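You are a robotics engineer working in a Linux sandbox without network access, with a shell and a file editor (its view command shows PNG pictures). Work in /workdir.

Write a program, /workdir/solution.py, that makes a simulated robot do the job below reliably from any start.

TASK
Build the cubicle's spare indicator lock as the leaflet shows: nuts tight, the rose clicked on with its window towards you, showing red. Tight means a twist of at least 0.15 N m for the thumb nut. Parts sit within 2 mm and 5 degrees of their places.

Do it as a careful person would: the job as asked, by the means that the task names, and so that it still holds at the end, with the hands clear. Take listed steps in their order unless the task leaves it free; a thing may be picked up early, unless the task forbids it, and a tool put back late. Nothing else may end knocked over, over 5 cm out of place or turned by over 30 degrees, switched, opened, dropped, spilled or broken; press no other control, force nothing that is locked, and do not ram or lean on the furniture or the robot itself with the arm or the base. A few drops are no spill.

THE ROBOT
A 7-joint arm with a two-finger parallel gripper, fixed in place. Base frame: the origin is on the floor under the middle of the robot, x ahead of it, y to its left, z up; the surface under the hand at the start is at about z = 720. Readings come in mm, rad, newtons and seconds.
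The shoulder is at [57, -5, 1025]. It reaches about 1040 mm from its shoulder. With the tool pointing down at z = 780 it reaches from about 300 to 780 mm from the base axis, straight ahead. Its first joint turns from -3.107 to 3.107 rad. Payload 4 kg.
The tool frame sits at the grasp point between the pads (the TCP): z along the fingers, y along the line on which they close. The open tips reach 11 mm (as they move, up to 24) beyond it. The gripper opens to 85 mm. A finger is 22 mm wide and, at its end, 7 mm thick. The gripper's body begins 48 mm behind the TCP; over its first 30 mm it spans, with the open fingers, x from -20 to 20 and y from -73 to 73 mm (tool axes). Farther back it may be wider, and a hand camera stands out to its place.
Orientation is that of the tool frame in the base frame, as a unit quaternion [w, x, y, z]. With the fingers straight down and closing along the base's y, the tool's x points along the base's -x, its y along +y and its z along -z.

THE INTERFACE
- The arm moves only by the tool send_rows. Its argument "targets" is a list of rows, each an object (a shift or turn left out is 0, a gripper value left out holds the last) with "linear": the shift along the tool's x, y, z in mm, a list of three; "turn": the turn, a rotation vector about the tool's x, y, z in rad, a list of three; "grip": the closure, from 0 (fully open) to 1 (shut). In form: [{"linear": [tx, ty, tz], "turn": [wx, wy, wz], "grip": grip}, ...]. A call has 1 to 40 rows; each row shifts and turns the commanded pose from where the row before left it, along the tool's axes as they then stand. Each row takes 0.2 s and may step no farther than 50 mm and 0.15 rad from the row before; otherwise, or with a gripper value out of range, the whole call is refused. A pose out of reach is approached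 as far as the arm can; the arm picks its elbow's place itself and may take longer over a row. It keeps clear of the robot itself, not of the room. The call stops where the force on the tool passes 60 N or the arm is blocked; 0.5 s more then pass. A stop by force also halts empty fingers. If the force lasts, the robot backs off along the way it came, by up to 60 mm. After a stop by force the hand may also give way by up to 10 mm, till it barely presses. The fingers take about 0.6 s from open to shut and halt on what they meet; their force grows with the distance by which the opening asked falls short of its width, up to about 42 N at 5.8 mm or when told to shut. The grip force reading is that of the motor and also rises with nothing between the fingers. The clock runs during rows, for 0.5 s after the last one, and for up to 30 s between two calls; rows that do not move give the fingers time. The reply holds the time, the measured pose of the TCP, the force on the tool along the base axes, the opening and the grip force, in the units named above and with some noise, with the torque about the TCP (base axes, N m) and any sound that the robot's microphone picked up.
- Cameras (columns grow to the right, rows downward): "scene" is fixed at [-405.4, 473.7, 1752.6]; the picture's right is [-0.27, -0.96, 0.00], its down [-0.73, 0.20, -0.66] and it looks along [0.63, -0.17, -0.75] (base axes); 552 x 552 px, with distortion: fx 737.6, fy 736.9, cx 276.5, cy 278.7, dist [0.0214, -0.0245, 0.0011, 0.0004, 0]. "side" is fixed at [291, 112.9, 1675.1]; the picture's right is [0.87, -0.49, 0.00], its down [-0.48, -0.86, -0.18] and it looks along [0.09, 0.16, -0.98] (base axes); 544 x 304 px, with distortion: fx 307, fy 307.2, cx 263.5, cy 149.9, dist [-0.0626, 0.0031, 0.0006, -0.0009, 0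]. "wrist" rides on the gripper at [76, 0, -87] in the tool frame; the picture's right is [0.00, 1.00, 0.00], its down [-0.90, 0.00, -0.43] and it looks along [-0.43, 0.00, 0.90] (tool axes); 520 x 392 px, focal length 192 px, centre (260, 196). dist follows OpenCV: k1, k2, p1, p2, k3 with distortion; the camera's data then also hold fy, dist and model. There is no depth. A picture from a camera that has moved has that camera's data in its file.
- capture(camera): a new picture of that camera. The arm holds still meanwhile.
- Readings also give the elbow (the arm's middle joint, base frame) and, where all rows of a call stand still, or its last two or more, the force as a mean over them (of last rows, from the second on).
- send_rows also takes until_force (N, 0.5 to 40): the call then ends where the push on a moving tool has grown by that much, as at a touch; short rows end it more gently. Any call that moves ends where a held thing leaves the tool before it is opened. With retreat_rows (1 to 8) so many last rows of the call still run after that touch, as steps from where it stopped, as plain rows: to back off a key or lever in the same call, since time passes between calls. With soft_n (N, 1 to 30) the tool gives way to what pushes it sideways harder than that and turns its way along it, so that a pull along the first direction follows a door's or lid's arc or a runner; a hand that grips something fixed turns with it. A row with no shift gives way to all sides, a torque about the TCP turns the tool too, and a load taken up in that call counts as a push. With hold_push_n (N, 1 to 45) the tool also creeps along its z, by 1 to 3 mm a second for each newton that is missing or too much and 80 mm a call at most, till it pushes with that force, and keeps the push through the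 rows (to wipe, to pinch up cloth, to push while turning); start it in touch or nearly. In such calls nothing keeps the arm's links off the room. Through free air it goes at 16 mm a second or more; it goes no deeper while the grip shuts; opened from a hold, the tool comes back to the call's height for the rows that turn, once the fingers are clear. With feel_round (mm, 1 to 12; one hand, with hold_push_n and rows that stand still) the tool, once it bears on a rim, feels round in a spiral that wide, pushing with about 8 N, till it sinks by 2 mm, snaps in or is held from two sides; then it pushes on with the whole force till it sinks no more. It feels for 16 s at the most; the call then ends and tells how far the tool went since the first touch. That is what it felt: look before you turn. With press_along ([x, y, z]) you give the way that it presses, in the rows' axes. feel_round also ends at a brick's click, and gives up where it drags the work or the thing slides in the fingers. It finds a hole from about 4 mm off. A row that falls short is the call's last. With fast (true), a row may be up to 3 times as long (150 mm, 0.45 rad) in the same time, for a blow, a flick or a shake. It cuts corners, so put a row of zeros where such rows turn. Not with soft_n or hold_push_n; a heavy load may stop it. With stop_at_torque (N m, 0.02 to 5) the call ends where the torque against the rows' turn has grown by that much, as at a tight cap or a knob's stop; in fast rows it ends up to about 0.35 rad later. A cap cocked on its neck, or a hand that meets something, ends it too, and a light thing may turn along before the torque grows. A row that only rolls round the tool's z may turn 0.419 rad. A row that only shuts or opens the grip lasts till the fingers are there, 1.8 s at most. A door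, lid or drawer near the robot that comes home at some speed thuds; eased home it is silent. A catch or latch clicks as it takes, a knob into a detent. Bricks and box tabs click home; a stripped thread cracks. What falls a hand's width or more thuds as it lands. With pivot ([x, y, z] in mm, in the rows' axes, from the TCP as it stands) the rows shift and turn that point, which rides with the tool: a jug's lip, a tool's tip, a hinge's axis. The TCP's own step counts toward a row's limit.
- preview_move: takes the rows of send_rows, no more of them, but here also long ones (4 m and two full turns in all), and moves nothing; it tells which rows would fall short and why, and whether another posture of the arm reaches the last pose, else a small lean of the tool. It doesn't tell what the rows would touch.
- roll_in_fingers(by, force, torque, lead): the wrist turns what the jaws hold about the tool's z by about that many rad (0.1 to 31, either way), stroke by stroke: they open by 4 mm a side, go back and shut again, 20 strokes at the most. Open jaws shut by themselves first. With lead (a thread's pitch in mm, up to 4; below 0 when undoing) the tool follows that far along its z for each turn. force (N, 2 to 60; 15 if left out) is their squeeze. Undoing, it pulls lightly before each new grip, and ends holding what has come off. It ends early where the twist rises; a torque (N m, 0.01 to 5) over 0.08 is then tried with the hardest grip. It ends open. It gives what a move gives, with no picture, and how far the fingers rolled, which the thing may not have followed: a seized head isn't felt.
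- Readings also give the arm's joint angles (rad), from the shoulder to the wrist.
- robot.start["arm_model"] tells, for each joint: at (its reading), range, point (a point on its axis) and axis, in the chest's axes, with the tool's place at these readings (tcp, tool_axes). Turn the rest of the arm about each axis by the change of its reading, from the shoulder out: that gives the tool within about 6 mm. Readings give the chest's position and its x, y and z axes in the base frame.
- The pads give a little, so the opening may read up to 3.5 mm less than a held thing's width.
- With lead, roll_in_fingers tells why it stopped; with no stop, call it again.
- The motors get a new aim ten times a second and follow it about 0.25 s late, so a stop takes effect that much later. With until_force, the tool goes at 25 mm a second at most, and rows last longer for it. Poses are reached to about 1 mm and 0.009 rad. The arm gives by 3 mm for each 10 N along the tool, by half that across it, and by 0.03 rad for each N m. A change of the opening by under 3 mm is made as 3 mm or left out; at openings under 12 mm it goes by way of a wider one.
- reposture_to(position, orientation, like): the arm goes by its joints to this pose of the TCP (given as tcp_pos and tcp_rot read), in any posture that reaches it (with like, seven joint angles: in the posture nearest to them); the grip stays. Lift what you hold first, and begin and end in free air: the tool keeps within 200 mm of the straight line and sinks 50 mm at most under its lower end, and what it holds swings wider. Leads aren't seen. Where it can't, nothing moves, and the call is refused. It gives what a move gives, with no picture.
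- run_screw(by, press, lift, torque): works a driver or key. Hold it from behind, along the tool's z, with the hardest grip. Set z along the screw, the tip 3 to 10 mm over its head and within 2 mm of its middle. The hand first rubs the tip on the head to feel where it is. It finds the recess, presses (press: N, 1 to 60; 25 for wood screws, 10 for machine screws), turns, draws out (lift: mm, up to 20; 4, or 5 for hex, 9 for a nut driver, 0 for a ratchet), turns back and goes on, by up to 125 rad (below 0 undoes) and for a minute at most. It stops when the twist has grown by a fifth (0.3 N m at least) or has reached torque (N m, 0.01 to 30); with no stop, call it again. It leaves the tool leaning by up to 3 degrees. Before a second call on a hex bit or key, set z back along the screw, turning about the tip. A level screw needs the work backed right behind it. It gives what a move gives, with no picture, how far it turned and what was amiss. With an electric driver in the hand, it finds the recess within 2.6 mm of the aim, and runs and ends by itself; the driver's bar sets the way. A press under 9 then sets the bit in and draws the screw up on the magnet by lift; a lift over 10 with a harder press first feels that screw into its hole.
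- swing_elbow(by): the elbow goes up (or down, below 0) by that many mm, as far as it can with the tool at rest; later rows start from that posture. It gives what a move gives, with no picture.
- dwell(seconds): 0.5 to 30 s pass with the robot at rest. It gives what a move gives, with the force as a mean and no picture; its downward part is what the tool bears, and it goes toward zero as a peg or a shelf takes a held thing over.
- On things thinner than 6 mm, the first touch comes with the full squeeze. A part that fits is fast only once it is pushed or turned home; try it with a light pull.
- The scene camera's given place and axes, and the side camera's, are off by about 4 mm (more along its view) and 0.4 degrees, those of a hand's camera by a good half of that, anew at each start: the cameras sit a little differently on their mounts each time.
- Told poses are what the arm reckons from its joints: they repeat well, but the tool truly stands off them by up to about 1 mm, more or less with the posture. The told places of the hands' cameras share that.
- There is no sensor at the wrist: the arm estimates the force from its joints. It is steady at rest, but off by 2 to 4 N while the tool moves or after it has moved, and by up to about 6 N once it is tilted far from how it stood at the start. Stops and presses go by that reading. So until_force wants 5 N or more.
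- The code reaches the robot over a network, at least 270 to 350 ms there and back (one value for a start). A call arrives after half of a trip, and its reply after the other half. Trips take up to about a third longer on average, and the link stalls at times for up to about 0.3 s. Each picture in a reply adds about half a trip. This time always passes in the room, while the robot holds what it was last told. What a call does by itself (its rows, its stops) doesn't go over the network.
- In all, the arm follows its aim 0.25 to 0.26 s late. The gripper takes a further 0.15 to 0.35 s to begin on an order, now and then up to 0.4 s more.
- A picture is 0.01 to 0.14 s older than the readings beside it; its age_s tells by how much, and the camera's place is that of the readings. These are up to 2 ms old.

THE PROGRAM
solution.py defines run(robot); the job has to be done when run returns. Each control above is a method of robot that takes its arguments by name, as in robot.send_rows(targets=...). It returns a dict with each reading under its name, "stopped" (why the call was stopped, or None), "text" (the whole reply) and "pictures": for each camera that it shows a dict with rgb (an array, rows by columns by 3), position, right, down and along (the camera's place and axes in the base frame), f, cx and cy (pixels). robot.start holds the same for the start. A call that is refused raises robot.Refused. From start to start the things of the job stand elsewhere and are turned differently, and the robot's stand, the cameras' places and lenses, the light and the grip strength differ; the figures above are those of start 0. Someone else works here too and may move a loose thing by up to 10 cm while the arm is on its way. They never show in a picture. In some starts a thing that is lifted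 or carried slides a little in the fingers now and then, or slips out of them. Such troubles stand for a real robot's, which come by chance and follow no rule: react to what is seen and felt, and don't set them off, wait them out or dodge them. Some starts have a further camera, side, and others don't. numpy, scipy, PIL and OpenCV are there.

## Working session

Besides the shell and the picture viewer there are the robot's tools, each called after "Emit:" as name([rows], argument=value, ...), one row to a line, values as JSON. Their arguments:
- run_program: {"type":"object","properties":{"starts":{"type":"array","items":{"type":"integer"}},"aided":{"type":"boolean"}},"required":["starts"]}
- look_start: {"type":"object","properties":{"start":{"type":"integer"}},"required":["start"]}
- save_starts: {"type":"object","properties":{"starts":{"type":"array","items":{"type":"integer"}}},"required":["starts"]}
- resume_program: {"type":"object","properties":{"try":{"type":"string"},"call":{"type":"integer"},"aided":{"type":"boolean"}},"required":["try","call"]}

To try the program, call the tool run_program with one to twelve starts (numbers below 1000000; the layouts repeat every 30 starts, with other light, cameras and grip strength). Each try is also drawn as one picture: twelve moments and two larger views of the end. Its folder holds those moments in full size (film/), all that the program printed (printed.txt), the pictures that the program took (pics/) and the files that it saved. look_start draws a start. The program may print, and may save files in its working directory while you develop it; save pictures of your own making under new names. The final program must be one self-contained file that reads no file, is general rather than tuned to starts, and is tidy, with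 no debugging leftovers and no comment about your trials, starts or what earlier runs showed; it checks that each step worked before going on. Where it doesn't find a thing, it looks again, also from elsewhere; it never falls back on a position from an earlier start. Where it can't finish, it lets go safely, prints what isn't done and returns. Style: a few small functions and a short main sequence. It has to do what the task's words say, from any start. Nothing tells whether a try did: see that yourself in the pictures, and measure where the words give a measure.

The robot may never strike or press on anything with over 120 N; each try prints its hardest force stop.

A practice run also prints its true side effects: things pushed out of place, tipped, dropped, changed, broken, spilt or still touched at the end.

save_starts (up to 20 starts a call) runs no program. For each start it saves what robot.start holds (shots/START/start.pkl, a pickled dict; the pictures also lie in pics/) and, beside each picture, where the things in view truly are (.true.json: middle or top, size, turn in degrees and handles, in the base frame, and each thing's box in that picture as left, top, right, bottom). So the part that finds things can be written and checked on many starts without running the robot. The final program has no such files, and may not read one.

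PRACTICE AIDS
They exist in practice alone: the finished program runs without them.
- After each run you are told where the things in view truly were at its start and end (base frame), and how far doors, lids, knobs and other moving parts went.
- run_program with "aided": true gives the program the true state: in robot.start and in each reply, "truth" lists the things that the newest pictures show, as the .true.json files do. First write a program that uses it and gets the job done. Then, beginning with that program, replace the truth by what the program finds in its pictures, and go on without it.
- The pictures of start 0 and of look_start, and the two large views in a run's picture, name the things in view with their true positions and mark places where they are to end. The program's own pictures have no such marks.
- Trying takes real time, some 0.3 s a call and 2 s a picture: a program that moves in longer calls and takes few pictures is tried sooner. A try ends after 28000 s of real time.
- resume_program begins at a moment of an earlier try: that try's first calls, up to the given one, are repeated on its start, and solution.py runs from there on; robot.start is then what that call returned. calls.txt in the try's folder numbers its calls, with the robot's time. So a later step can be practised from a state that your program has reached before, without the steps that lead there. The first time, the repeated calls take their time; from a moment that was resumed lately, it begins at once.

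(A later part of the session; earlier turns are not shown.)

```bash
cd /workdir && cat src/f_arm.py src/g_bench.py
```

```text
# ---------------------------------------------------------------- the arm

class Arm:
    """Moves the tool to poses in the base frame and takes pictures with the hand camera."""

    def __init__(self, robot):
        self.robot, self.reading = robot, robot.start
        self.mount, self.offset = TOLD_MOUNT, np.zeros(3)
        self.clicked = False  # whether a catch was heard to snap in, and not to pop out since
        self.aim = self.tool
        model = robot.start["arm_model"]
        first, shoulder, _, elbow, _, wrist, _ = np.array(model["point"])
        self.shoulder = np.add(robot.start["chest position"], (*first[:2], shoulder[2]))
        self.upper, self.fore, self.hand = norm(elbow - shoulder), norm(wrist - elbow), norm(model["tcp"] - wrist)
        self.span = self.upper + self.fore - 7

    @property
    def tool(self):
        w, x, y, z = self.reading["tcp_rot"]
        return pose(self.reading["tcp_pos"] + self.offset, Rotation.from_quat([x, y, z, w]).as_matrix())

    @property
    def gap(self):
        return self.reading["finger_gap"]

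    def bearing(self, at):
        return np.arctan2(at[..., 1, 3] - self.shoulder[1], at[..., 0, 3] - self.shoulder[0])

    def wrist(self, at):
        """From the shoulder to the wrist, with the tool at this pose."""
        return at[..., :3, 3] - self.hand * at[..., :3, 2] - self.shoulder

    def bend(self, poses):
        """The angle between the forearm and the tool at each pose, with the elbow up."""
        wrist = self.wrist(poses)
        far, out = norm(wrist, axis=-1), norm(wrist[..., :2], axis=-1)
        corner = np.arccos(((far ** 2 + self.fore ** 2 - self.upper ** 2) / (2 * far * self.fore)).clip(-1, 1))
        pitch = np.arctan2(wrist[..., 2], out) - corner
        outward = (poses[..., :2, 2] * wrist[..., :2]).sum(-1) / out
        return np.arccos((np.cos(pitch) * outward + np.sin(pitch) * poses[..., 2, 2]).clip(-1, 1))

    def strain(self, poses):
        """How awkward each pose of the tool is for the arm; infinite where it can't be taken."""
        lean, wrist = np.pi - tilt(poses), self.wrist(poses)
        beyond = (norm(wrist, axis=-1) - self.span).clip(0) / self.hand
        cramped = (330 - norm(wrist[..., :2], axis=-1)).clip(0) / 100
        rolled = (abs(wrap(heading(poses) - self.bearing(poses))) - 2.3).clip(0)
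        cost = 0.3 * lean + 0.6 * lean ** 2 + 5 * (lean - 0.9).clip(0) + 12 * beyond + 2 * cramped ** 2 + 0.8 * rolled ** 2
        return np.where((lean < 1.15) & (beyond < 0.08) & (cramped < 0.75) & (self.bend(poses) < 1.9), cost, np.inf)

    def reaching(self, target, pivot):
        """The least tilt about pivot that brings the target within reach."""
        bearing = self.bearing(target)
        for angle in np.arange(0, 0.9, 0.005):
            lean = pose(pivot) @ turn(angle * np.sin(bearing), -angle * np.cos(bearing)) @ pose(-pivot)
            if norm(self.wrist(lean @ target)) < self.span:
                break
        return lean

    def lean_and_roll(self, at):
        """The tool's lean from straight down, and its roll from facing away from the robot."""
        axis = np.cross((0, 0, -1.0), at[:3, 2])
        lean = axis / (norm(axis) + 1e-12) * np.arctan2(norm(axis), -at[2, 2])
        return lean, wrap(heading(spin(-lean) @ at[:3, :3]) - self.bearing(at))

    def path(self, start, end, step):
        """Poses along a straight line, rolling the way that keeps the wrist off its stops."""
        (lean0, roll0), (lean1, roll1) = self.lean_and_roll(start), self.lean_and_roll(end)
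        roll, joint = wrap(roll1 - roll0), self.reading["joint angles"][6]
        if abs(roll) > 0.3:
            roll = wrap(joint + roll) - joint
        sweep, way = roll + wrap(self.bearing(end) - self.bearing(start)), (end - start)[:3, 3]
        count = int(max(norm(way) / step, (abs(sweep) + norm(lean1 - lean0)) / 0.145)) + 1
        return np.array([pose(start[:3, 3] + t * way, spin(lean0 + t * (lean1 - lean0)))
                         @ turn(z=roll0 + self.bearing(start) + t * sweep) @ DOWN for t in np.arange(count + 1) / count])

    def call(self, control, **arguments):
        """Returns why the call was stopped, or None."""
        try:
            self.reading = getattr(self.robot, control)(**arguments)
        except self.robot.Refused as refusal:
            raise Trouble(f"{control} was refused: {refusal}") from refusal
        for sound in re.findall("snap|pop", " ".join(re.findall("heard.*", self.reading["text"]))):
            self.clicked = sound == "snap"
        return self.reading["stopped"]

    def move(self, *targets, step=45, **options):
        """Goes through the targets. Returns why that ended early, or None."""
        rows, stopped = [], None
        for start, end in zip((self.aim, *targets), targets):
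            poses = self.path(start, end, step)
            rows += [{"linear": m[:3, 3].tolist(), "turn": spin_of(m).tolist()} for m in inv(poses[:-1]) @ poses[1:]]
        while rows and not stopped:
            rows, stopped = rows[40:], self.call("send_rows", targets=rows[:40], **options)
            if not stopped and "out of reach" in self.reading["text"]:
                stopped = "out of reach"
        self.aim = self.tool if stopped else targets[-1]
        return stopped

    def go(self, *targets, step=45):
        """A move that nothing should stop."""
        stopped = self.move(*targets, step=step)
        if stopped:
            raise Trouble(f"the move ended early: {stopped}")
        if np.greater(apart(self.aim, self.tool), (2.5, 0.025)).any():
            dbg("    resync", f6(inv(self.aim) @ self.tool))  #DBG
            self.aim = self.tool

    def settle(self, target, within=0.35):
        """Goes to the target and comes at it again until the joints' friction leaves it close."""
        away = pose(-3 * target[:3, 2] - 2 * self.wrist(target) / self.span) @ target
        self.go(target, step=15)
        for turns in range(8):
            error = (target - self.tool)[:3, 3]
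            dbg("    settle", error.round(2))  #DBG
            if norm(error * (1, 1, 0.4)) < within + 0.04 * turns:
                break
            self.aim = pose(-error * max(0.4, 0.85 / (1 + turns))) @ self.aim
            self.go(away, away, away, target)

    def press(self, push, way=np.zeros(3), **options):
        """Presses straight down while going the given way, and eases off again. Returns the force from the side."""
        count = int(np.clip(norm(way) / 4, 8, 40))
        rows = [{"linear": (way @ self.tool[:3, :3] / count).tolist()}] * count
        stopped = self.call("send_rows", targets=rows, hold_push_n=push, press_along=(-self.tool[2, :3]).tolist(), **options)
        dbg("    pressed", push, options, self.reading["force"], stopped, [l for l in self.reading["text"].split("\n") if "went" in l])  #DBG
        *sideways, upward = self.reading["force"]
        self.aim = shift(z=-0.62 * max(0, upward - 2) * (not stopped)) @ self.tool
        self.move(self.tool, step=3)
        dbg("    eased", self.reading["force"], f6(inv(self.aim) @ self.tool))  #DBG
        return norm(sideways)

    def open_to(self, gap):
        self.call("send_rows", targets=[{"grip": float(np.clip(1 - gap / 85, 0, 1))}])

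    def look(self):
        picture = self.robot.capture(camera="wrist")["pictures"]["wrist"]
        view = View(picture, self.mount, self.gap)
        drift = 0.4 * (view.tool - self.tool)[:3, 3]
        self.offset, self.aim = self.offset + drift, pose(drift) @ self.aim
        return view

    def viewpoint(self, place, yaw, height, back):
        """A pose of the tool so high over place and so far back from it, with the camera on the side of yaw."""
        target = pose(place) @ turn(z=yaw) @ shift(-back, 0, height) @ DOWN
        return self.reaching(shift(z=10) @ target, place) @ target

    def twisted(self):
        joints = self.reading["joint angles"]
        return abs(joints[2]) > 1.3 or abs(joints[4]) > 1.4 or joints[5] < 0

    def untwist(self, target):
        """Goes to the target by the joints, ending with the elbow up and the wrist bent down."""
        x, y, z, w = Rotation.from_matrix(target[:3, :3]).as_quat()
        like = [self.bearing(target), 0.6, 0, 1.4, 0, 1.1, self.lean_and_roll(target)[1]]
        stopped = self.call("reposture_to", position=(target[:3, 3] - self.offset).tolist(),
                            orientation=[w, x, y, z], like=np.array(like).tolist())
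        self.aim = self.tool
        if stopped:
            raise Trouble(f"the change of posture ended early: {stopped}")
# ---------------------------------------------------------------- knowing where things are

class Bench:
    """Where the board, the case and the parts are, and what the hand holds."""

    def __init__(self, arm):
        self.arm, self.parts = arm, lock_parts()
        self.board, self.case, self.case_lost = None, None, False
        self.load = self.grasp = None  # the part held, and the tool's pose on it

    def things(self, but=None):
        known = [(CASE, self.case)] + [(part.shape, part.at) for part in self.parts if part is not but]
        return [(shape, at) for shape, at in known if at is not None]

    def solids(self, but=None):
        return [(BOARD, self.board), (LEAFLET, self.board @ LEAFLET_PLACE), *self.things(but)]

    def seat(self, part):
        return self.case @ shift(*part.seat)

    def over_case(self, part):
        return (abs(apply(inv(self.case) @ part.at, part.shape.middle)[:2]) < (88, 46)).all()

    def home(self):
        return self.arm.viewpoint(apply(self.board, (0, -25, 0)), heading(self.board) + np.pi / 2, 273, 4)

    def travel(self, target, descend=True):
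        """Goes up, across and down to the target, keeping the hand and its load clear."""
        arm, points = self.arm, hand_points(round(self.arm.gap))
        if self.load:
            points = np.vstack([points, apply(inv(self.grasp), self.load.shape.points[::5])])
        for height in self.board[2, 3] + np.arange(32, 300, 8):
            ends = [shift(z=max(0, height - apply(at, points)[:, 2].min())) @ at for at in (arm.aim, target)]
            up, over, down = (arm.reaching(at, at[:3, 3]) @ at for at in (*ends, target))
            if clearance(apply(arm.path(up, over, 12), points).reshape(-1, 3), self.solids()).min() > 10:
                break
        arm.go(up, up, over, *[over, down] * descend, step=25 if self.load else 45)

    def go_home(self):
        """Takes the hand high over the board, with the arm in a plain posture."""
        with suppress(Trouble):
            self.travel(self.home())
        if self.arm.twisted() or apart(self.arm.tool, self.home())[0] > 10:
            self.arm.untwist(self.home())

    def view(self, place, yaw, height, back):
        self.travel(self.arm.viewpoint(place, yaw, height, back), descend=False)
        return self.arm.look()

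    def views_round(self, place, count):
        """Close pictures of place while the tool makes half a turn over it."""
        arm = self.arm
        first = wrap(heading(arm.tool) - arm.bearing(pose(place))).clip(-2.8, 2.8)
        first = first if abs(first) > 0.4 else 0.4
        yaws = arm.bearing(pose(place)) + first - np.sign(first) * np.linspace(0, np.pi, count)
        return [self.view(place, yaw, 52, 0) for yaw in yaws]

    def move_case(self, at):
        for part in self.parts:
            if part.fitted:
                part.at = levelled(at) @ inv(self.case) @ part.at
        self.case = levelled(at)

    def track_case(self, views, hiding=()):
        """Brings the case's pose up to date, by the cover once that is on."""
        cover = self.parts[3]
        shape, known = (COVER, self.seat(cover)) if cover.fitted else (CASE, self.case)
        others = [thing for thing in (*self.things(), *hiding) if thing[0] is not shape]
        guesses = [known @ shift(*way) for way in grid((0, -3, 3), (0, -3, 3))]
        at, score = best_fit(views, shape, guesses, [5, 5, 0.5 if len(views) > 1 else 0.02, 0.001, 0.001, 0.1], others)
        dbg("  case", len(views), f6(inv(known) @ at), round(score, 2), round(agreement(views, shape, known, others), 2))  #DBG
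        self.case_lost = score < (0.22 if len(views) > 1 else 0.12)
        if self.case_lost:
            raise Trouble("the case is not where it was")
        if len(views) > 1 or score > agreement(views, shape, known, others) + 0.18:
            self.move_case(shift(z=self.case[2, 3] - at[2, 3]) @ at if self.parts[0].fitted else at)


def find_board(bench):
    """Finds the board with the room's cameras, and then from above it."""
    arm, pictures = bench.arm, bench.arm.robot.start["pictures"]
    for sideways in 0, 250, -250, 0:
        found = [at for at in (board_in(picture, BOARD_HEIGHT) for picture in pictures.values()) if at is not None]
        if found:
            break
        arm.go(shift(450, sideways, BOARD_HEIGHT + 330) @ DOWN)
        pictures = {name: arm.robot.capture(camera=name)["pictures"][name] for name in pictures}
    else:
        raise Trouble("the work board is not to be seen")
    bench.board = found[0]
    bench.go_home()
    closer = board_in(arm.robot.capture(camera="wrist")["pictures"]["wrist"], BOARD_HEIGHT)
    if closer is not None:
        bench.board = closer


def overview(bench):
    """Pictures of all of the board and the table around it, from two sides."""
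    spots = [(u, 0) for u in (-280, -120, 40, 200)] + [(u, np.pi) for u in (280, 120, -40, -200)]
    return [bench.view(apply(bench.board, (u, -20, 0)), heading(bench.board) + yaw, 103, 38) for u, yaw in spots]


def find_case(bench, views):
    """Finds the case in the pictures of the board and then from close by."""
    places = islice(likely_places(views, bench.board, CASE, ()), 3)
    at, score = best_find(views, CASE, places, STANDING, (), ())
    dbg("rough case", at is not None and f6(inv(bench.board) @ at), round(score, 2))  #DBG
    if score < 0.1:
        raise Trouble("the case is not to be seen")
    reversed_under_cover = bench.parts[3].fitted and at[:, 0] @ bench.case[:, 0] < 0
    bench.move_case(at @ turn(z=np.pi * reversed_under_cover))


def track_board(bench, views):
    board = shift(z=bench.case[2, 3] - bench.board[2, 3]) @ bench.board
    guesses = [board @ shift(*way) for way in grid((-4, 4), (-7, -2.5, 2.5, 7))]
    bench.board, score = best_fit(views, BOARD, guesses, [9, 9, 0.01, 1e-4, 1e-4, 0.05])
    dbg("board", f6(bench.board), f6(inv(board) @ bench.board), round(score, 2), "case", f6(inv(bench.board) @ bench.case))  #DBG


def calibrate(bench):
    """Measures how the hand camera sits, on the flat cover, and then finds everything."""
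    arm, cover, views = bench.arm, bench.parts[3], overview(bench)
    find_case(bench, views)
    places = (place + (0, 0, 6) for place in islice(likely_places(views, bench.board, cover.shape, bench.things()), 2))
    at, score = best_find(views, cover.shape, places, STANDING, bench.things(), ())
    if score < 0.13:
        raise Trouble("the cover is not to be seen")
    close, over = [], shift(*at[:3, 3] + (0, 0, 55)) @ turn(z=arm.bearing(at) + np.pi / 2)
    for yaw, lean in (np.pi, 0), (-2.2, 0), (-1.1, 0), (0, 0), (0, 0.45):
        bench.travel(over @ turn(y=lean) @ turn(z=yaw) @ DOWN @ shift(x=-30))
        close.append(arm.look())
    at, mount = fit_mount(close, cover.shape, levelled(at))
    dbg("mount", f6(inv(TOLD_MOUNT) @ mount), "cover", f6(at), round(score, 2), np.round([agreement([v], cover.shape, at) for v in close], 2))  #DBG
    if min(agreement([view], cover.shape, at) for view in close) < 0.35:
        raise Trouble("the pictures of the cover do not agree")
    arm.mount, cover.at = mount, at
    for view in views:
        view.camera = view.tool @ mount
    find_case(bench, views)
    bench.track_case(bench.views_round(apply(bench.case, CASE.middle), 2))
    track_board(bench, views)
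    identify(bench, views)


def seek(bench, views, part, ways):
    """The likeliest pose of a loose part in the pictures of the board, and its likeness."""
    places = likely_places(views, bench.board, part.shape, bench.things())
    places = islice((place for place in places if all(norm(place - decoy) > 25 for decoy in part.decoys)), 7)
    at, score = best_find(views, part.shape, places, ways, bench.things(), bench.solids(), part.certain + 0.06)
    dbg("  find", part.name, len(ways), round(score, 2), at is not None and f6(inv(bench.board) @ at))  #DBG
    return at, score


def identify(bench, views):
    """Finds the loose parts in the pictures: first where they were, then standing, then lying anyhow."""
    loose = [bench.parts[i] for i in (3, 6, 4, 5, 1, 7, 2, 0) if not bench.parts[i].fitted]
    for part in loose:
        if part.at is not None:
            at = fit(views, part.shape, part.at, [2, 2, 1, 0.02, 0.02, 0.05], others=bench.things(part))
            part.at = at if likeness(views, part.shape, at, bench.things(part)) > part.certain else None
    for ways, part in product((STANDING, ANYHOW), loose):
        if part.at is None:
            at, score = seek(bench, views, part, ways)
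            part.at, part.tracked = at if score > part.certain - 0.1 * (ways is ANYHOW) else None, False


def places_on_case(bench, views, part, near):
    """Spots on the case at which the part's middle may be, going by its colours; the nearest first."""
    step = 20 + 20 * (part.shape.radius > 35)
    places = apply(bench.case, grid(np.arange(-80, 81, step), np.arange(-40, 41, step), (24, 40)))
    room = clearance(places, bench.solids(part))
    for place in sorted(places[(room > -4) & (room < 19)], key=lambda place: norm((place - near)[:2])):
        around, own = place + grid(*[(-8, -4, 0, 4, 8)] * 2, (-6, 0)), np.unique(part.shape.spots[:, 3]).astype(int)
        pixels = [view.project(around[view.shows(around)]).round().astype(int).T for view in views]
        if all(view.colours[own[:, None], y, x].max(initial=not len(x)) > 0.5 for view, (x, y) in zip(views, pixels)):
            yield place


def survey(bench, part):
    """Looks over everything again; for the wanted part on the case as well."""
    dropped = bench.arm.tool[:3, 3]
    bench.arm.open_to(85)
    views = overview(bench)
    try:
        bench.track_case(views)
    except Trouble:
        find_case(bench, views)
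    close = bench.views_round(apply(bench.case, CASE.middle), 3)
    bench.track_case(close)
    track_board(bench, views)
    identify(bench, views)
    if part.at is None or likeness(views, part.shape, part.at, bench.things(part)) < part.certain - 0.05:
        taken = [apply(at, shape.middle) for shape, at in bench.things(part) if shape is part.shape]
        places = [place for place in places_on_case(bench, close, part, dropped)
                  if all(norm((place - other)[:2]) > 16 for other in taken)]
        dbg("  places", len(places))  #DBG
        at, score = best_find(close, part.shape, places, ANYHOW, bench.things(part), bench.solids(part), 0.42)
        dbg("  on case", round(score, 2), at is not None and f6(inv(bench.case) @ at))  #DBG
        part.at = at if score > 0.3 else part.at
    if part.at is None:  # even a faint likeness is then worth a close look
        at, score = seek(bench, views, part, ANYHOW)
        if score < 0.12:
            part.decoys = ()
            raise Trouble(f"the {part.name} is not to be seen")
        part.at = at


def seated(bench, part, at):
    """Whether the part, at this pose, lies in its seat; a nut, anywhere along its stud."""
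    offset = twist_of(inv(bench.seat(part)) @ at)
    if part.shape is NUT:
        return norm(offset[:2]) < 2.5 and offset[2] < 2.5 and tilt(at) < 0.15
    play = 4 if part.shape is COVER else 1.8  # the cover comes down only on its studs, and then hides the case
    skew = 0.1 if part.shape is HUB else 0.06  # the disc will turn the hub straight
    rise = part.slack if part.shape is ROSE else 1.9  # the rose is pressed home afterwards
    return norm(offset[:2]) < play and -1.9 < offset[2] < rise and norm(offset[3:5]) < 0.08 and abs(offset[5]) < skew


def right_way_round(bench, views, part, at):
    """The pose, or the twin of it that the pictures bear out better. A nut's ends look alike: it keeps its way up."""
    if part.shape is NUT:
        kept = at[:, 2] @ part.at[:, 2] * part.tracked
        return at @ NUT_FLIP if (kept if abs(kept) > 0.7 else at[2, 2]) < 0 else at
    others, guesses = bench.things(part), (*twins(part.shape, at), squared(part.shape, at))
    rivals = [polish(views, part.shape, guess, others, bench.solids(part)) for guess in guesses]
    dbg("  twins", round(likeness(views, part.shape, at, others), 2), [round(r[1], 2) for r in rivals])  #DBG
    return max((at, 1.03 * likeness(views, part.shape, at, others)), *rivals, key=second)[0]


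def examine(bench, part):
    """Finds the part's pose from close by, or forgets where it is if it isn't there. Returns the pictures."""
    place, shape = apply(part.at, part.shape.middle), part.shape
    views, guesses = bench.views_round(place, 3), [part.at]
    if bench.over_case(part):
        bench.track_case(views)
        ways = [shift(z=z) for z in (-6, -3, 0, 3, 6)] + [turn(z=yaw) for yaw in (-0.12, 0.12)]
        others, spread = bench.things(part), [2, 2, 2, 0.05, 0.05, 0.1]
        at, score = best_fit(views, shape, [bench.seat(part) @ way for way in ways], spread, others)
        dbg("  sits", part.name, f6(inv(bench.seat(part)) @ at), round(score, 2), round(likeness(views, shape, at, others), 2))  #DBG
        guesses.append(at)
        if likeness(views, shape, at, others) > 0.36 and seated(bench, part, right_way_round(bench, views, part, at)):
            part.at, part.tracked = at, True
            return views
    scene = bench.things(part), bench.solids(part)
    finds = [polish(views, shape, guess, *scene) for guess in guesses]
    at, score = max(best_find(views, shape, [place], ANYHOW, *scene, enough=0.53), *finds, key=second)
    if score < 0.28:  # it may have rolled or been pushed a little way
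        nearby = (spot for spot in likely_places(views, bench.board, shape, scene[0]) if norm(spot - place) < 45)
        at, score = best_find(views, shape, islice(nearby, 2), ANYHOW, *scene)
    rival = {NUT: HUB, HUB: NUT}.get(shape)
    dbg("  examine", part.name, round(score, 2), at is not None and f6(inv(bench.board) @ at))  #DBG
    if score < 0.28 or rival and score < 0.45 and best_find(views, rival, [apply(at, shape.middle)], ANYHOW, *scene)[1] > score + 0.06:
        part.at, part.tracked, part.decoys = None, False, (*part.decoys, place)
        raise Trouble(f"the {part.name} is not where it was")
    at = right_way_round(bench, views, part, at)
    level = fit(views, shape, levelled(at), [3, 3, 3, 0.001, 0.001, 0.1], (1.5, 1, 1), scene[0])
    part.at, part.tracked, part.decoys = level if tilt(at) < 0.06 else at, True, ()
    return views
```

```bash
cd /workdir && cat src/d_vision.py src/e_search.py; cat dev.py tail.py sh3.sh edit.py t47.py
```

```text
# ---------------------------------------------------------------- fitting shapes to pictures

REACHES = 3, 3, 2, 2, 2, 1.5, 1.5, 1, 1  # in pixels: how far each round of a fit looks for edges


def hues(rgb):
    """For each pixel, as logarithms: red over green, blue over green, and green."""
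    r, g, b = np.log(cv2.GaussianBlur(rgb.astype(np.float32), (0, 0), 0.8) + 8).transpose(2, 0, 1)
    return np.dstack([r - g, b - g, g])


def colours(hue):
    """How surely each pixel is GREY, BRASS, RED, BLUE and GREEN."""
    def above(value, limit):
        return (0.5 + (value - limit) / 0.14).clip(0, 1)
    r, b, glare = hue[..., 0], hue[..., 1], ((hue[..., 2] - 4.95) / 0.35).clip(0, 1)
    red, blue = above(r, 0.45) * above(b, -0.3), above(b, 0.45)
    brass, green = above(-b, 0.36 - 0.27 * glare) * above(r, -0.15), above(-r, 0.22) * (1 - blue)
    return np.array([1 - np.max([brass, red, blue, green], axis=0), brass, red, blue, green])


class View:
    """A picture, with the poses of its camera and of the tool."""

    def __init__(self, picture, mount=TOLD_MOUNT, gap=85.0):
        axes = Rotation.from_matrix(np.c_[picture["right"], picture["down"], picture["along"]]).as_matrix()
        self.tool = pose(picture["position"], axes) @ inv(TOLD_MOUNT)
        self.camera, self.fingers = self.tool @ mount, finger_shape(gap)
        self.rgb, self.f, self.maps = picture["rgb"], picture["f"], {}
        self.centre = np.array([picture["cx"], picture["cy"]]) - 0.5
        light = (self.rgb.astype(np.float32) + 4) ** 1.8
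        sharp, gain = cv2.GaussianBlur(light, (0, 0), 0.6), cv2.GaussianBlur(light, (0, 0), 4) ** -0.72 / 115
        self.slopes = cv2.Scharr(sharp, -1, 1, 0) * gain, cv2.Scharr(sharp, -1, 0, 1) * gain

    @cached_property
    def colours(self):
        return colours(hues(self.rgb))

    def layers(self, coarse):
        """Maps of the colours, then of the edges in eight directions, shrunk by that factor."""
        if coarse not in self.maps:
            (gx, gy), angles, brush = self.slopes, np.arange(8) * np.pi / 8, np.ones((2 * coarse + 1,) * 2)
            total = (gx ** 2 + gy ** 2).sum(-1) + 1e-6
            edges = [((gx * np.cos(a) + gy * np.sin(a)) ** 2).sum(-1) ** 2 / total / (total + 0.25) for a in angles]
            edges = [cv2.GaussianBlur(cv2.dilate(e, brush), (0, 0), 0.8 * coarse) for e in edges]
            self.maps[coarse] = np.array([255 * layer[::coarse, ::coarse] for layer in (*self.colours, *edges)], np.uint8)
        return self.maps[coarse]

    @cached_property
    def busy(self):
        """Where edges run in crossing directions, as round a part and not along a table's edge."""
        gx, gy = self.slopes
        xx, xy, yy = (gx * gx).sum(-1), (gx * gy).sum(-1), (gy * gy).sum(-1)
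        xx, xy, yy = (cv2.GaussianBlur(a * (xx + yy) / ((xx + yy) ** 2 + 0.3), (0, 0), 6) for a in (xx, xy, yy))
        return (14 * (xx + yy - np.hypot(xx - yy, 2 * xy)) - 0.5).clip(0, 1)

    def pixels(self, local):
        return self.centre + self.f * local[..., :2] / local[..., 2:].clip(1)

    def project(self, points):
        return self.pixels(apply(inv(self.camera), points))

    def shows(self, points, others=()):
        """Whether each point lies in the picture, behind neither the fingers nor other things."""
        uv = self.project(points)
        seen = (uv > 4).all(-1) & (uv < np.array(self.rgb.shape[1::-1]) - 5).all(-1)
        for shape, at in [(self.fingers, self.tool), *others]:
            seen &= ~shape.hides(apply(inv(at), points), apply(inv(at), self.camera[:3, 3]))
        return seen

    def outline(self, shape, poses, others=(), every=1):
        """For each pose: edge points (camera frame), their pixels and normals, and which show."""
        local = inv(self.camera) @ poses
        eyes = inv(local)[:, :3, 3]
        points, tangents = shape.outline(eyes, every)
        seen = ~shape.hides(points, eyes[:, None]) & self.shows(apply(poses, points), others)
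        near = apply(local, points)
        uv = self.pixels(near)
        along = self.pixels(apply(local, points + 0.1 * tangents)) - uv
        return near, uv, along[..., ::-1] * (1, -1) / (norm(along, axis=-1, keepdims=True) + 1e-9), seen

    def nearest_edges(self, uv, normals, reach):
        """How far along its normal the likeliest edge lies from each pixel, and how clear it is."""
        steps = np.arange(-np.ceil(2.5 * reach), np.ceil(2.5 * reach) + 0.1, 0.25)
        nx, ny = normals.T.astype(np.float32)[..., None]
        lines = [(uv[:, :1] + side * ny + steps * nx, uv[:, 1:] - side * nx + steps * ny) for side in (-0.7, 0.7)]
        gx, gy = (sum(cv2.remap(slope, *np.float32(line), cv2.INTER_CUBIC) for line in lines) / 2 for slope in self.slopes)
        across = ((gx * nx[..., None] + gy * ny[..., None]) ** 2).sum(-1)
        total, slope = (gx ** 2 + gy ** 2).sum(-1) + 1e-6, np.sqrt(across)
        before, here, after = slope[:, :-2], slope[:, 1:-1], slope[:, 2:]
        clear = ((here >= before) & (here > after)) * ((across / total) ** 2 * across / (across + 0.12))[:, 1:-1]
        best = np.arange(len(uv)), (clear * np.exp(-0.5 * (steps[1:-1] / reach) ** 2)).argmax(1)
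        fine = (before - after)[best] / np.minimum((before - 2 * here + after)[best], -1e-6)
        return steps[1:-1][best[1]] + 0.125 * fine.clip(-1, 1), clear[best]

    def match(self, shape, at, reach, others=()):
        """Edge offsets, their weights, and how twists of the shape and the camera change them."""
        near, uv, normals, seen = (a[0] for a in self.outline(shape, at[None], others))
        if not seen.any():
            return np.zeros(0), np.zeros(0), np.zeros((0, 12))
        near, uv, normals = near[seen], uv[seen], normals[seen]
        offsets, clear = self.nearest_edges(uv, normals, reach)
        pull = np.c_[normals, -(normals * near[:, :2]).sum(1) / near[:, 2]] * self.f / near[:, 2:]
        own = inv(at) @ self.camera
        own_pull = pull @ own[:3, :3].T
        rates = np.c_[own_pull, np.cross(apply(own, near), own_pull), -pull, -np.cross(near, pull)]
        return offsets, clear / (1 + (offsets / (0.6 * reach)) ** 2) ** 2, rates


def matches(views, shape, at, reach, others=()):
    return [np.concatenate(a) for a in zip(*(view.match(shape, at, reach, others) for view in views))]


def agreement(views, shape, at, others=()):
    """From 0 to 1: how far the pictures bear out the shape's edges, whichever way these run."""
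    _, weights, rates = matches(views, shape, at, 1.5, others)
    rates = rates[:, :3]
    shares = np.linalg.solve(rates.T @ rates + np.eye(3), rates.T @ (weights[:, None] * rates))
    return np.sqrt(max(0, np.linalg.eigvals(shares).real.min()) * weights.sum() / (len(weights) + 5))


def fit(views, shape, guess, spread, reaches=REACHES, others=(), frame=np.eye(4)):
    """The pose that lays the shape's edges on the pictures'.

    spread: how far it may be from the guess, along and about the axes of frame (given in the shape's)."""
    at, stiffness = guess, 1 / np.array(spread, float) ** 2
    carry = np.array([twist_of(frame @ twist(1e-4 * e) @ inv(frame)) for e in np.eye(6)]).T / 1e-4
    for reach in reaches:
        offsets, weights, rates = matches(views, shape, at, reach, others)
        rates = rates[:, :6] @ carry
        pulls = rates.T @ (weights * offsets) - stiffness * twist_of(inv(guess @ frame) @ at @ frame)
        step = np.linalg.solve(rates.T @ (weights[:, None] * rates) + np.diag(stiffness), pulls)
        at = at @ frame @ twist(step) @ inv(frame)
    return at


def best_fit(views, shape, guesses, spread, others=()):
    """Of the fits from each of the guesses, the one that agrees best, and how well."""
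    fits = [fit(views, shape, guess, spread, others=others) for guess in guesses]
    return max(((at, agreement(views, shape, at, others)) for at in fits), key=second)


def fit_mount(views, shape, at):
    """The camera's pose on the tool, from views all round a level thing and from the open pads."""
    stiffness = 1 / np.array([50, 50, 50, 0.005, 0.005, 1, 3, 3, 4, 0.005, 0.005, 0.005]) ** 2
    mount, total, pad_views = TOLD_MOUNT, np.zeros(12), [copy.copy(view) for view in views]
    for reach, pads in [(reach, 0) for reach in (8, 8, 6, 6, 4, 4, 3, 2, 1.5, 1)] + [(reach, 1) for reach in (2, 2, 1.5, 1, 1, 1)]:
        for view, pad_view in zip(views, pad_views):
            view.camera, pad_view.camera, pad_view.fingers = view.tool @ mount, mount, Shape()
        offsets, weights, rates = matches(pad_views, PADS, np.eye(4), reach)
        of_pads = offsets, pads * weights, rates * np.repeat([0, 1], 6)
        offsets, weights, rates = (np.concatenate(a) for a in zip(of_pads, matches(views, shape, at, reach)))
        weights = weights / reach ** 2
        step = np.linalg.solve(rates.T @ (weights[:, None] * rates) + np.diag(stiffness),
                               rates.T @ (weights * offsets) - stiffness * total)
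        at, mount, total = at @ twist(step[:6]), mount @ twist(step[6:]), total + step
    return at, mount
# ---------------------------------------------------------------- searching pictures for shapes

def even_turns(count):
    """Orientations spread evenly over all there are."""
    s = np.arange(count) + 0.5
    a, b, r = 2 * np.pi * s / np.sqrt(2), 2 * np.pi * s / 1.533751168755204, s / count
    halves = np.sqrt(r) * [np.sin(a), np.cos(a)], np.sqrt(1 - r) * [np.sin(b), np.cos(b)]
    return Rotation.from_quat(np.vstack(halves).T).as_matrix()


@cache
def resting_turns(shape):
    """Some thousands of orientations in which the shape may lie: none that holds its middle high."""
    def low(turns):
        heights = ((shape.middle - shape.points[::6]) @ turns[:, 2].T).max(0)
        return turns[(heights < heights.min() + max(17.5, shape.radius / 3.3)) & ((turns[:, 2, 2] > 0) | (shape is not COVER))]
    faces = spin(np.pi / 2 * np.array([(1, 0, 0), (2, 0, 0), (3, 0, 0), (0, 1, 0), (0, 3, 0)]))
    return low(np.vstack([even_turns(3500 * 3500 // len(low(even_turns(3500)))), *(UPRIGHT @ face for face in faces)]))


UPRIGHT = spin(np.outer(round_about(90), (0, 0, 1)))
STANDING, ANYHOW = [True], [True, False]  # whether each search at a place is for the shape upright
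LEVEL, LOOSE = [5, 5, 2, 0.01, 0.01, 0.2], [5, 5, 5, 0.3, 0.3, 0.3]


def sums(view, layer, uv, seen, steps, coarse=1):
    """For each pose and each step across the picture: the sum of the layers under the pose's points."""
    layers, uv, steps = view.layers(coarse), (uv / coarse).round(), (steps / coarse).round().astype(np.int32)
    _, height, width = layers.shape
    cells = (layer * height + uv[..., 1]) * width + uv[..., 0]
    cells, columns = np.unique(cells[seen].astype(np.int32), return_inverse=True)
    counts = csr_matrix((np.ones(len(columns), np.float32), (np.nonzero(seen)[0], columns)), (len(uv), len(cells)))
    return np.hstack([counts @ layers.take(cells[:, None] + some @ (1, width), mode="clip")
                      for some in np.array_split(steps, len(steps) // 50 + 1)]) / 255


def colour_sums(view, shape, poses, others, steps):
    spots = apply(poses, shape.spots[:, :3])
    on_top = shape.distance(shape.spots[:, :3] + 4 * poses[:, None, 2, :3]) > 0  # steel sides mirror the green board
    seen = view.shows(spots, others) & (on_top | (shape.spots[:, 3] != GREY))
    return sums(view, shape.spots[:, 3], view.project(spots), seen, steps), seen.sum(1, keepdims=True)


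def brass_overlap(view, shape, at, others):
    """The area common to the shape and the brass around it in the picture, and the area of either."""
    across, eye = np.linspace(-1, 1, 41) * (shape.radius + 8), view.camera[:3, 3]
    patch = apply(at, shape.middle) + grid(across, across, [0]) @ view.camera[:3, :3].T
    patch = patch[view.shows(patch, others)]
    inside = shape.hides(apply(inv(at), 2 * patch - eye), apply(inv(at), eye))
    x, y = view.project(patch).round().astype(int).T
    return np.minimum(view.colours[BRASS, y, x], inside).sum(), np.maximum(view.colours[BRASS, y, x], inside).sum()


def likeness(views, shape, at, others=()):
    """How well the pictures bear out the shape's edges and colours at this pose, from 0 to 1."""
    edges = agreement(views, shape, at, others)
    if BRASS in shape.spots[:, 3]:
        common, either = np.sum([brass_overlap(view, shape, at, others) for view in views], axis=0)
        return np.sqrt(edges) * common / (either + 1)
    hits, count = np.sum([colour_sums(view, shape, at[None], others, np.zeros((1, 2))) for view in views], axis=0)
    return edges * hits.sum() / max(1, count.sum())


def rough_poses(views, shape, place, others, turns, heights, keep, coarse=1):
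    """The likeliest of these orientations, each with the shape's middle moved to the best spot and height near place."""
    poses = np.tile(np.eye(4), (len(turns), 1, 1))
    poses[:, :3, :3], poses[:, :3, 3] = turns, place - turns @ shape.middle
    count = np.ceil((3 + shape.radius // 8) / coarse)
    reach = 2 * coarse * np.arange(-count, count + 1)
    moves, totals = grid(reach, reach, heights), [0, 1, 0, 1]
    for view in views:
        steps = view.project(place + moves) - view.project(place)
        _, uv, normals, seen = view.outline(shape, poses, others, every=len(shape.points) // 70 + 1)
        layer = EDGES + np.round(np.arctan2(normals[..., 1], normals[..., 0]) * 8 / np.pi) % 8
        edges = sums(view, layer, uv, seen, steps, coarse), seen.sum(1, keepdims=True)
        totals = [a + b for a, b in zip(totals, edges + colour_sums(view, shape, poses, others, steps))]
    score, found = totals[0] / totals[1] * totals[2] / totals[3], []
    for i in np.argsort(-score.max(1)):
        if all(np.trace(at[:3, :3].T @ turns[i]) < 2.8 for at in found):
            found.append(shift(*moves[score[i].argmax()]) @ poses[i])
            if len(found) == keep:
                break
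    return found


def twins(shape, at):
    """The poses half a turn from this one, in which the shape may look much the same."""
    flips = [turn(z=np.pi)] + [turn(x=np.pi), turn(y=np.pi)] * (shape is not COVER)
    return [at @ pose(centre) @ flip @ pose(-centre) for flip in flips for centre in (shape.middle, shape.centroid)]


def squared(shape, at):
    """The nearest pose in which the shape lies on one of its faces."""
    k, middle = abs(at[2, :3]).argmax(), apply(at, shape.middle)
    return pose(middle, spin(np.cross(at[:3, k] * np.sign(at[2, k]), (0, 0, 1)))) @ pose(-middle) @ at


def polish(views, shape, guess, others, solids, spread=LOOSE, reaches=(2, 2, 1.5, 1.5, 1, 1, 1)):
    """The pose fitted from a close guess, and its likeness: none if it floats over the solids or sinks in the first."""
    at = fit(views, shape, guess, spread, reaches, others, pose(shape.middle))
    points = apply(at, shape.points)
    rests = not solids or clearance(points, solids).min() < 4.5 and clearance(points, solids[:1]).min() > -4.5
    return at, rests * likeness(views, shape, at, others)


def search(views, shape, place, upright, others, solids):
    """The best pose with the shape's middle near place, and its likeness."""
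    views = sorted((view for view in views if view.shows(place[None]).all()),
                   key=lambda view: norm(view.camera[:3, 3] - place))[:4]
    if not views:
        return None, 0
    coarse = 1 if upright or shape.radius < 24 else 2

    def judged(guess, *reaches):
        at, score = polish(views, shape, guess, others, solids, LEVEL if upright else LOOSE, *reaches)
        return at, score * (0.85 if tilt(at) > 2.2 and shape is not NUT else 1)

    if upright:
        rough = [at for heights in ([0], (-9, -4.5, 4.5)) for at in rough_poses(views, shape, place, others, UPRIGHT, heights, 3)]
    else:
        rough = rough_poses(views, shape, place, others, resting_turns(shape), (-9, -4.5, 0, 4.5), 14, coarse)
    best, _ = max((judged(at, (4, 4)[:2 * coarse - 2] + (3, 2, 1.5, 1, 1)) for at in rough), key=second)
    return max(map(judged, [best, *twins(shape, best)[:2 if upright else 6]]), key=second)


def best_find(views, shape, places, ways, others, solids, enough=0.45):
    """The likeliest pose of the shape at one of the places, and its likeness."""
    def better(best, place, upright):
        if best[1] >= enough:
            return best
        at, score = search(views, shape, place, upright, others, solids)
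        return max(best, (at, score * (1 if upright else 0.9), place), key=second)

    best = None, 0, None
    for place, upright in product(places, ways):
        best = better(best, place, upright)
    for _ in range(2):  # a find off the middle of a search may be only the fringe of the part
        if best[1] > 0.15 and norm(apply(best[0], shape.middle) - best[2]) > 3:
            best = better(best, apply(best[0], shape.middle), ways[-1])
    return best[:2]


def likely_places(views, board, shape, others):
    """The spots on and around the board that show most of the shape's colours, best first."""
    us, vs = np.arange(-402, 403, 3), np.arange(-162, 130, 3)
    cells, own = grid(us, vs, [2]), np.unique(shape.spots[:, 3]).astype(int)
    points, beside = apply(board, cells), (abs(cells[:, :2]) > (286, 131)).any(1)
    total, count = np.zeros(len(cells)), np.full(len(cells), 0.3)
    for view in views:
        x, y = view.project(points).round().astype(int).T
        seen = view.shows(points) & (y < view.centre[1] + 8)
        count[seen] += 1
        seen[seen] = view.shows(points[seen], others)
        x, y = x[seen], y[seen]
        total[seen] += view.colours[own[:, None], y, x].max(0) * np.where(beside[seen] & (GREY in own), view.busy[y, x], 1)
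    total[clearance(points + (0, 0, 3), others) < 7] = 0
    share = cv2.GaussianBlur((total / count).reshape(len(us), -1), (0, 0), shape.radius / 8, borderType=cv2.BORDER_CONSTANT).ravel()
    while share.max() > 0.05:
        best = points[share.argmax()]
        share[norm(points - best, axis=1) < 0.7 * shape.radius + 9] = 0
        yield best + (0, 0, shape.middle[2] - 2)


def board_in(picture, height):
    """The pose of the green board's top, with y away from the robot, or None unless all of it shows."""
    span = np.arange(-1200, 1201, 3)
    ray = grid(span, span, [height]).reshape(len(span), -1, 3) - picture["position"]
    uv = ray @ np.c_[picture["right"], picture["down"]] / (ray @ picture["along"]).clip(1)[..., None]
    bend = 1 + picture.get("dist", [0])[0] * (uv ** 2).sum(-1, keepdims=True).clip(max=2)
    uv = uv * bend * picture["f"] + (picture["cx"] - 0.5, picture["cy"] - 0.5)
    green = colours(hues(cv2.remap(picture["rgb"], uv.astype(np.float32), None, cv2.INTER_LINEAR)))[-1] > 0.5
    green = cv2.morphologyEx(green.astype(np.uint8), cv2.MORPH_OPEN, np.ones((5, 5)))
    for contour in cv2.findContours(green.T.copy(), cv2.RETR_EXTERNAL, cv2.CHAIN_APPROX_SIMPLE)[0]:
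        middle, size, degrees = cv2.minAreaRect(contour)
        if (abs(np.sort(size) * 3 / (267, 577) - 1) < 0.08).all():
            at = shift(*(np.array(middle) * 3 - 1200), height) @ turn(z=np.radians(degrees + 90 * (size[0] < size[1])))
            return at if at[:2, 1] @ at[:2, 3] > 0 else at @ turn(z=np.pi)
    return None
import pickle, sys, importlib.util
import numpy as np, cv2
from crops import grid
def load(path='solution.py'):
    sp=importlib.util.spec_from_file_location('S',path); S=importlib.util.module_from_spec(sp); sys.modules['S']=S; sp.loader.exec_module(S); return S
def f6(m):
    from scipy.spatial.transform import Rotation
    return np.r_[m[:3,3].round(2),np.degrees(Rotation.from_matrix(m[:3,:3]).as_rotvec()).round(2)].tolist()
def bright(im): return (255*(im/max(50,np.percentile(im,99.5))).clip(0,1)**.65).astype(np.uint8)
def overlay(v,shape,M,size=380,pad=8,others=(),label=''):
    near,uv,n,seen=(a[0] for a in v.outline(shape,M[None],others))
    if not seen.any(): return np.zeros((10,10,3),np.uint8)
    uv,n=uv[seen],n[seen]; d,w=v.nearest_edges(uv,n,1)
    lo=(uv.min(0)-pad).astype(int).clip(0); hi=(uv.max(0)+pad).astype(int)
    im=bright(v.rgb[lo[1]:hi[1],lo[0]:hi[0],::-1]); s=size/max(im.shape[:2])
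    im=cv2.resize(im,None,fx=s,fy=s,interpolation=cv2.INTER_CUBIC)
    for q,dd,ww in zip(uv,d,w): cv2.circle(im,tuple((((q-lo+.5)*s-.5)*16).astype(int)),16,(0,255,0) if abs(dd)<.7 and ww>.3 else (0,0,255),-1,cv2.LINE_AA,4)
    cv2.putText(im,label,(3,14),0,.45,(0,255,255),1)
    return im
import glob
def logs(pat='runs/01[01]_start*/log.pkl'):
    for f in sorted(glob.glob(pat),key=lambda f:int(f.split('start')[1].split('/')[0])):
        yield int(f.split('start')[1].split('/')[0]),pickle.load(open(f,'rb'))
OFF={'click block':(-3,0,-6.5),'crank hub':(-6,0,-9.5),'sliding latch bar':(0,0,-7),'cover plate':(0,0,-2.5),'thumb nut':(0,0,-6),'red and blue indicator disc':(0,0,-9),'window rose':(0,0,-7)}
def board_of(S,log):
    cp=[t for t in log[0]['truth'] if t['name']=='cover plate'][0]
    return S.pose([*cp['centre'][:2],729])@S.turn(z=np.radians(cp['yaw']))@S.shift(y=75)
def rlog(run): return pickle.load(open(glob.glob(f'runs/{run}*/log.pkl')[0],'rb'))
def view_of(S,r): return S.View(r['pic'],r['mount'],r['reading']['finger_gap'])
def true_of(r,word): return [(t['centre'],t['yaw'],t['tilt']) for t in r['truth'] or [] if word in t['name']]
class FakeArm: pass
def bench_of(S,r):
    b=S.Bench(FakeArm()); b.board,b.case=r['board'],r['case']
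    for p in b.parts: p.at,p.fitted=r['parts'][p.name]
    return b
def truth_for(e,b,S):
    p=[p for p in b.parts if p.name==e['name']][0]; w=e['name'].split()[-1]
    ts=[t for r in e['recs'] for t in r['truth'] or [] if w in t['name']]
    if not ts: return p,None
    c=S.apply(p.at,p.shape.middle); return p,min(ts,key=lambda t:np.linalg.norm(c-t['centre']))
def real_arm(S,r=None):
    st=pickle.load(open(glob.glob('shots/*/start.pkl')[0],'rb'))
    class R: start=st
    return S.Arm(R)
import pickle, sys as _sys, time as _time
LOG=[]; CALLS=[]
def f6(m):
    t=twist_of(m); return np.r_[t[:3].round(1),np.degrees(t[3:]).round(1)].tolist()
_OUT=[]
def dbg(*a): _OUT.append(' '.join(map(str,a)))
_print=print
def print(*a): dbg(*a); _print(*a)
def true_held(b,v):
    tr=LOG[-1]['truth']
    if not tr: return ''
    w=b.load.name.split()[-1]; off={'block':(-3,0,-6.5),'hub':(-6,0,-9.5),'bar':(0,0,-7),'cover':(0,0,-2.5),'nut':(0,0,-6),'disc':(0,0,-9),'rose':(0,0,-7)}[w]
    ts=[t for t in tr if w in t['name']]
    if not ts: return 'unseen'
    at=v.tool@inv(b.grasp); c=apply(at,-np.array(off)); t=min(ts,key=lambda t:norm(c-t['centre']))
    return f"true {((t['centre']-c-(b.bias if hasattr(b,'bias') else 0))@v.tool[:3,:3]).round(1).tolist()} T{t['tilt']}"
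class Spy:
    def __init__(s,r): s.r=r; s.start=r.start; s.n=0; s.Refused=r.Refused; s.last=r.start
    def __getattr__(s,k):
        def f(**kw):
            r=getattr(s.r,k)(**kw); s.n+=1
            if k=='capture':
                fr=_sys._getframe(1); names=[]
                while fr and len(names)<5: names.append(fr.f_code.co_name); fr=fr.f_back
                b=BENCH[0]
                LOG.append(dict(n=s.n,tag=names,pic=r['pictures'][kw['camera']],reading={k:x for k,x in s.last.items() if k not in('pictures','truth')},truth=r.get('truth'),mount=b.arm.mount,board=b.board,case=b.case,load=b.load and b.load.name,grasp=b.grasp,parts={p.name:(p.at,p.fitted) for p in b.parts}))
            else:
                s.last=r; CALLS.append((s.n,k,{a:x for a,x in kw.items() if a!='targets'},len(kw.get('targets',())),{a:x for a,x in r.items() if a not in('pictures','truth','text')}))
                odd=[l for l in r['text'].split('\n') if 'heard' in l or 'out of reach' in l]
                st=r.get('stopped')
                if odd or st and 'as much as was asked' not in st and 'twist at' not in st: dbg('   !call',s.n,k,r.get('time'),r.get('tcp_pos'),r.get('finger_gap'),(st or '').split('; the commanded')[0][:170],odd)
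            return r
        return f
BENCH=[None]
_init=Bench.__init__
def _i(self,arm): _init(self,arm); BENCH[0]=self
Bench.__init__=_i
_run=run
def run(robot):
    t=_time.time(); c=_time.process_time()
    try: _run(Spy(robot))
    finally:
        open('dbg.txt','w').write('\n'.join(_OUT)+'\n'); pickle.dump(LOG,open('log.pkl','wb')); pickle.dump(CALLS,open('calls.pkl','wb')); print('real',round(_time.time()-t),'cpu',round(_time.process_time()-c),'pics',len(LOG))
_id=identify
def identify(b,views):
    tr=LOG and LOG[-1]['truth']
    if tr and not hasattr(b,'bias'):
        t=[t for t in tr if 'case' in t['name']]
        if t: b.bias=t[0]['centre']-apply(b.case,(0,0,21)); dbg('bias',b.bias.round(1))
    _id(b,views)
#!/bin/bash
grep -v "^  case\|settle\|resync\|    at \|eased\|^==\|twins\|pregrasp\|^board\|rough case\|^mount\|^bias\|  held\|  gripped\|  lowered\|rolled\|pressed" runs/$1/dbg.txt | sed 's/np.float64//g; s/tool lean.roll//; s/\.0\([],]\)/\1/g; s/, / /g' | cut -c1-${2:-125}
def sub(path,a,b):
    s=open(path).read(); assert s.count(a)==1,(path,a,s.count(a)); open(path,'w').write(s.replace(a,b))
def between(path,a,b,new):
    s=open(path).read(); i=s.index(a); j=s.index(b,i) if b else len(s); open(path,'w').write(s[:i]+new+s[j:])
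"""planner on synthetic overturned states"""
from dev import *
import time
S=load('lib.py')
for run in sys.argv[1].split(','):
  L=rlog(run); r=[r for r in L if 'examine' in r['tag']][0]
  for i in map(int,sys.argv[2].split(',')):
    for where in 'own','case':
      b=bench_of(S,r); b.arm=real_arm(S); p=b.parts[i]
      if p.at is None: continue
      for q in b.parts[:i]: q.at,q.fitted=b.seat(q),True
      if where=='case':
          if p.shape is not S.NUT: continue
          p.at=b.seat(p)@S.shift(z=-5.2)@S.NUT_FLIP
      else:
          spot=np.r_[S.apply(p.at,p.shape.middle)[:2],b.board[2,3]]; p.at=S.laid_at(spot,p.shape,(S.levelled(p.at)@S.DOWN)[:3,:3])
      out=[]
      for step in range(3):
          t=time.time(); S._OUT.clear(); pl=S.choose_plan(b,p)
          if not pl: out.append('NONE'); break
          out.append(f"{S._OUT[0].split('cost')[1][:5]} rm {pl.room:.1f} -> {np.degrees(S.tilt(pl.goal)):.0f} {S._OUT[0].split('lean/roll')[1]} {time.time()-t:.0f}s")
          if pl.seats: break
          g=S.squared(p.shape,pl.goal); p.at=S.laid_at(np.r_[S.apply(g,p.shape.middle)[:2],b.board[2,3]],p.shape,g[:3,:3])
      print(run,p.name,where,' | '.join(out))
```

```bash
cd /workdir && ls runs | tail -30; ./sh3.sh 025_start141 | tail -60
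```

```text
022_start32
022_start37
023_start13
023_start14
023_start18
023_start27
023_start5
023_start9
024_start121
024_start123
024_start128
024_start136
024_start137
024_start141
024_start142
024_start145
024_start148
024_start149
025_start141
025_start149
025_start150
025_start152
025_start154
025_start156
025_start157
025_start160
025_start161
025_start162
025_start170
025_start176
  find disc 1 0.56 [-152.8 -91 0.6 -0.1 -0.1 -11.2]
  find left nut 1 0.56 [92.1 -97.8 -1 0.1 0 -47.3]
  find right nut 1 0.62 [95.9 -54.5 0.5 0.1 -0.1 140.7]
  find crank hub 1 0.44 [-284.4 -18.9 -3.3 -0.1 -0.3 -109.3]
  find rose 1 0.46 [241.1 61.7 0.3 -0.1 0.1 -113.3]
  find latch bar 1 0.38 [-151.9 17.8 0.5 0.3 -0.5 120.2]
  find click block 1 0.45 [-246.9 -77.6 0.4 -0.2 -0 -46.4]
  examine click block 0.54 [-247.1 -77.7 0.2 0.2 0.1 -46.5]
  plan click block cost 0.53 seats True room 1.0 w 30.0 grasp [ 0.   0.  30.4] lean 0  [[0 23] [0 91]]
  sits click block [0.5 -0.4 0.1 -0.8 -1 0.3] 0.49 0.49
  examine crank hub 0.48 [-283.7 -18.5 0.5 -0.1 0.1 -108.8]
  plan crank hub cost 0.00 seats True room 4.6 w 15.6 grasp [ 0.   0.  34.1] lean 0  [[0 -41] [0 92]]
  sits crank hub [-0.1 0.5 0 0.7 0.4 -1.1] 0.35 0.41
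  examine latch bar 0.4 [-151.6 17.9 -0.1 -0.7 -0.8 120.2]
  plan latch bar cost 0.15 seats True room 2.8 w 15.8 grasp [-3.   0.  32.1] lean 0  [[0 21] [0 -83]]
   !call 111 send_rows 321.6 [507 472.6 819] 0.0 stopped in row 11: the held thing left the tool []
Trouble: the move ended early: stopped in row 11: the held thing left the tool; the commanded pose is now the measured one.
  find latch bar 1 0.11 [-83.5 31.4 -1.3 0.2 0.1 -99.1]
  find latch bar 2 0.44 [-83.6 31.6 11.3 2.3 1.2 77.6]
  sits latch bar [1.1 0.2 -5.3 0.3 -0.6 -0.8] 0.07 0.06
  examine latch bar 0.42 [-83 31.2 11 0 -0.3 77.4]
  plan latch bar cost 0.78 seats True room 0.9 w 15.8 grasp [-9.   0.  30.1] lean 0  [[0 -16] [0 -84]]
Trouble: the fingers met something beside the latch bar.
  sits latch bar [-1.2 1.4 6.5 -0.6 1.5 3.6] 0.06 0.06
  examine latch bar 0.47 [-82.8 31.6 11.3 -0.4 -0.7 77.5]
  plan latch bar cost 1.09 seats True room 0.6 w 15.8 grasp [-9.   0.  30.1] lean 0  [[0 164] [0 96]]
Trouble: the fingers met something beside the latch bar.
  sits latch bar [-0.1 -0.3 -6.7 0.4 -0.4 -0.9] 0.05 0.05
  examine latch bar 0.43 [-83.1 31.6 11.4 0.5 -0.8 77.5]
  plan latch bar cost 1.29 seats True room 0.8 w 15.8 grasp [-9.   0.  30.1] lean 0  [[0 -16] [0 -84]]
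Trouble: the fingers met something beside the latch bar.
  sits latch bar [-0.8 0.8 -7.9 -0.3 4.1 2.1] 0.06 0.06
  examine latch bar 0.5 [-82.9 31.5 11.5 0.2 -0.5 77.4]
  plan latch bar cost 1.60 seats True room 0.5 w 15.8 grasp [-9.   0.  30.1] lean 0  [[0 164] [0 96]]
Trouble: the fingers met something beside the latch bar.
  sits latch bar [0.7 0.9 -7.2 0.1 -1.1 2.3] 0.05 0.05
  examine latch bar 0.42 [-82.8 31.8 11.4 -0.1 -0.5 77.2]
  plan latch bar cost 1.83 seats True room 0.6 w 15.8 grasp [-9.   0.  30.1] lean 0  [[0 -17] [0 -84]]
Trouble: the fingers met something beside the latch bar.
Not fitted: latch bar cover left nut right nut disc rose.
```

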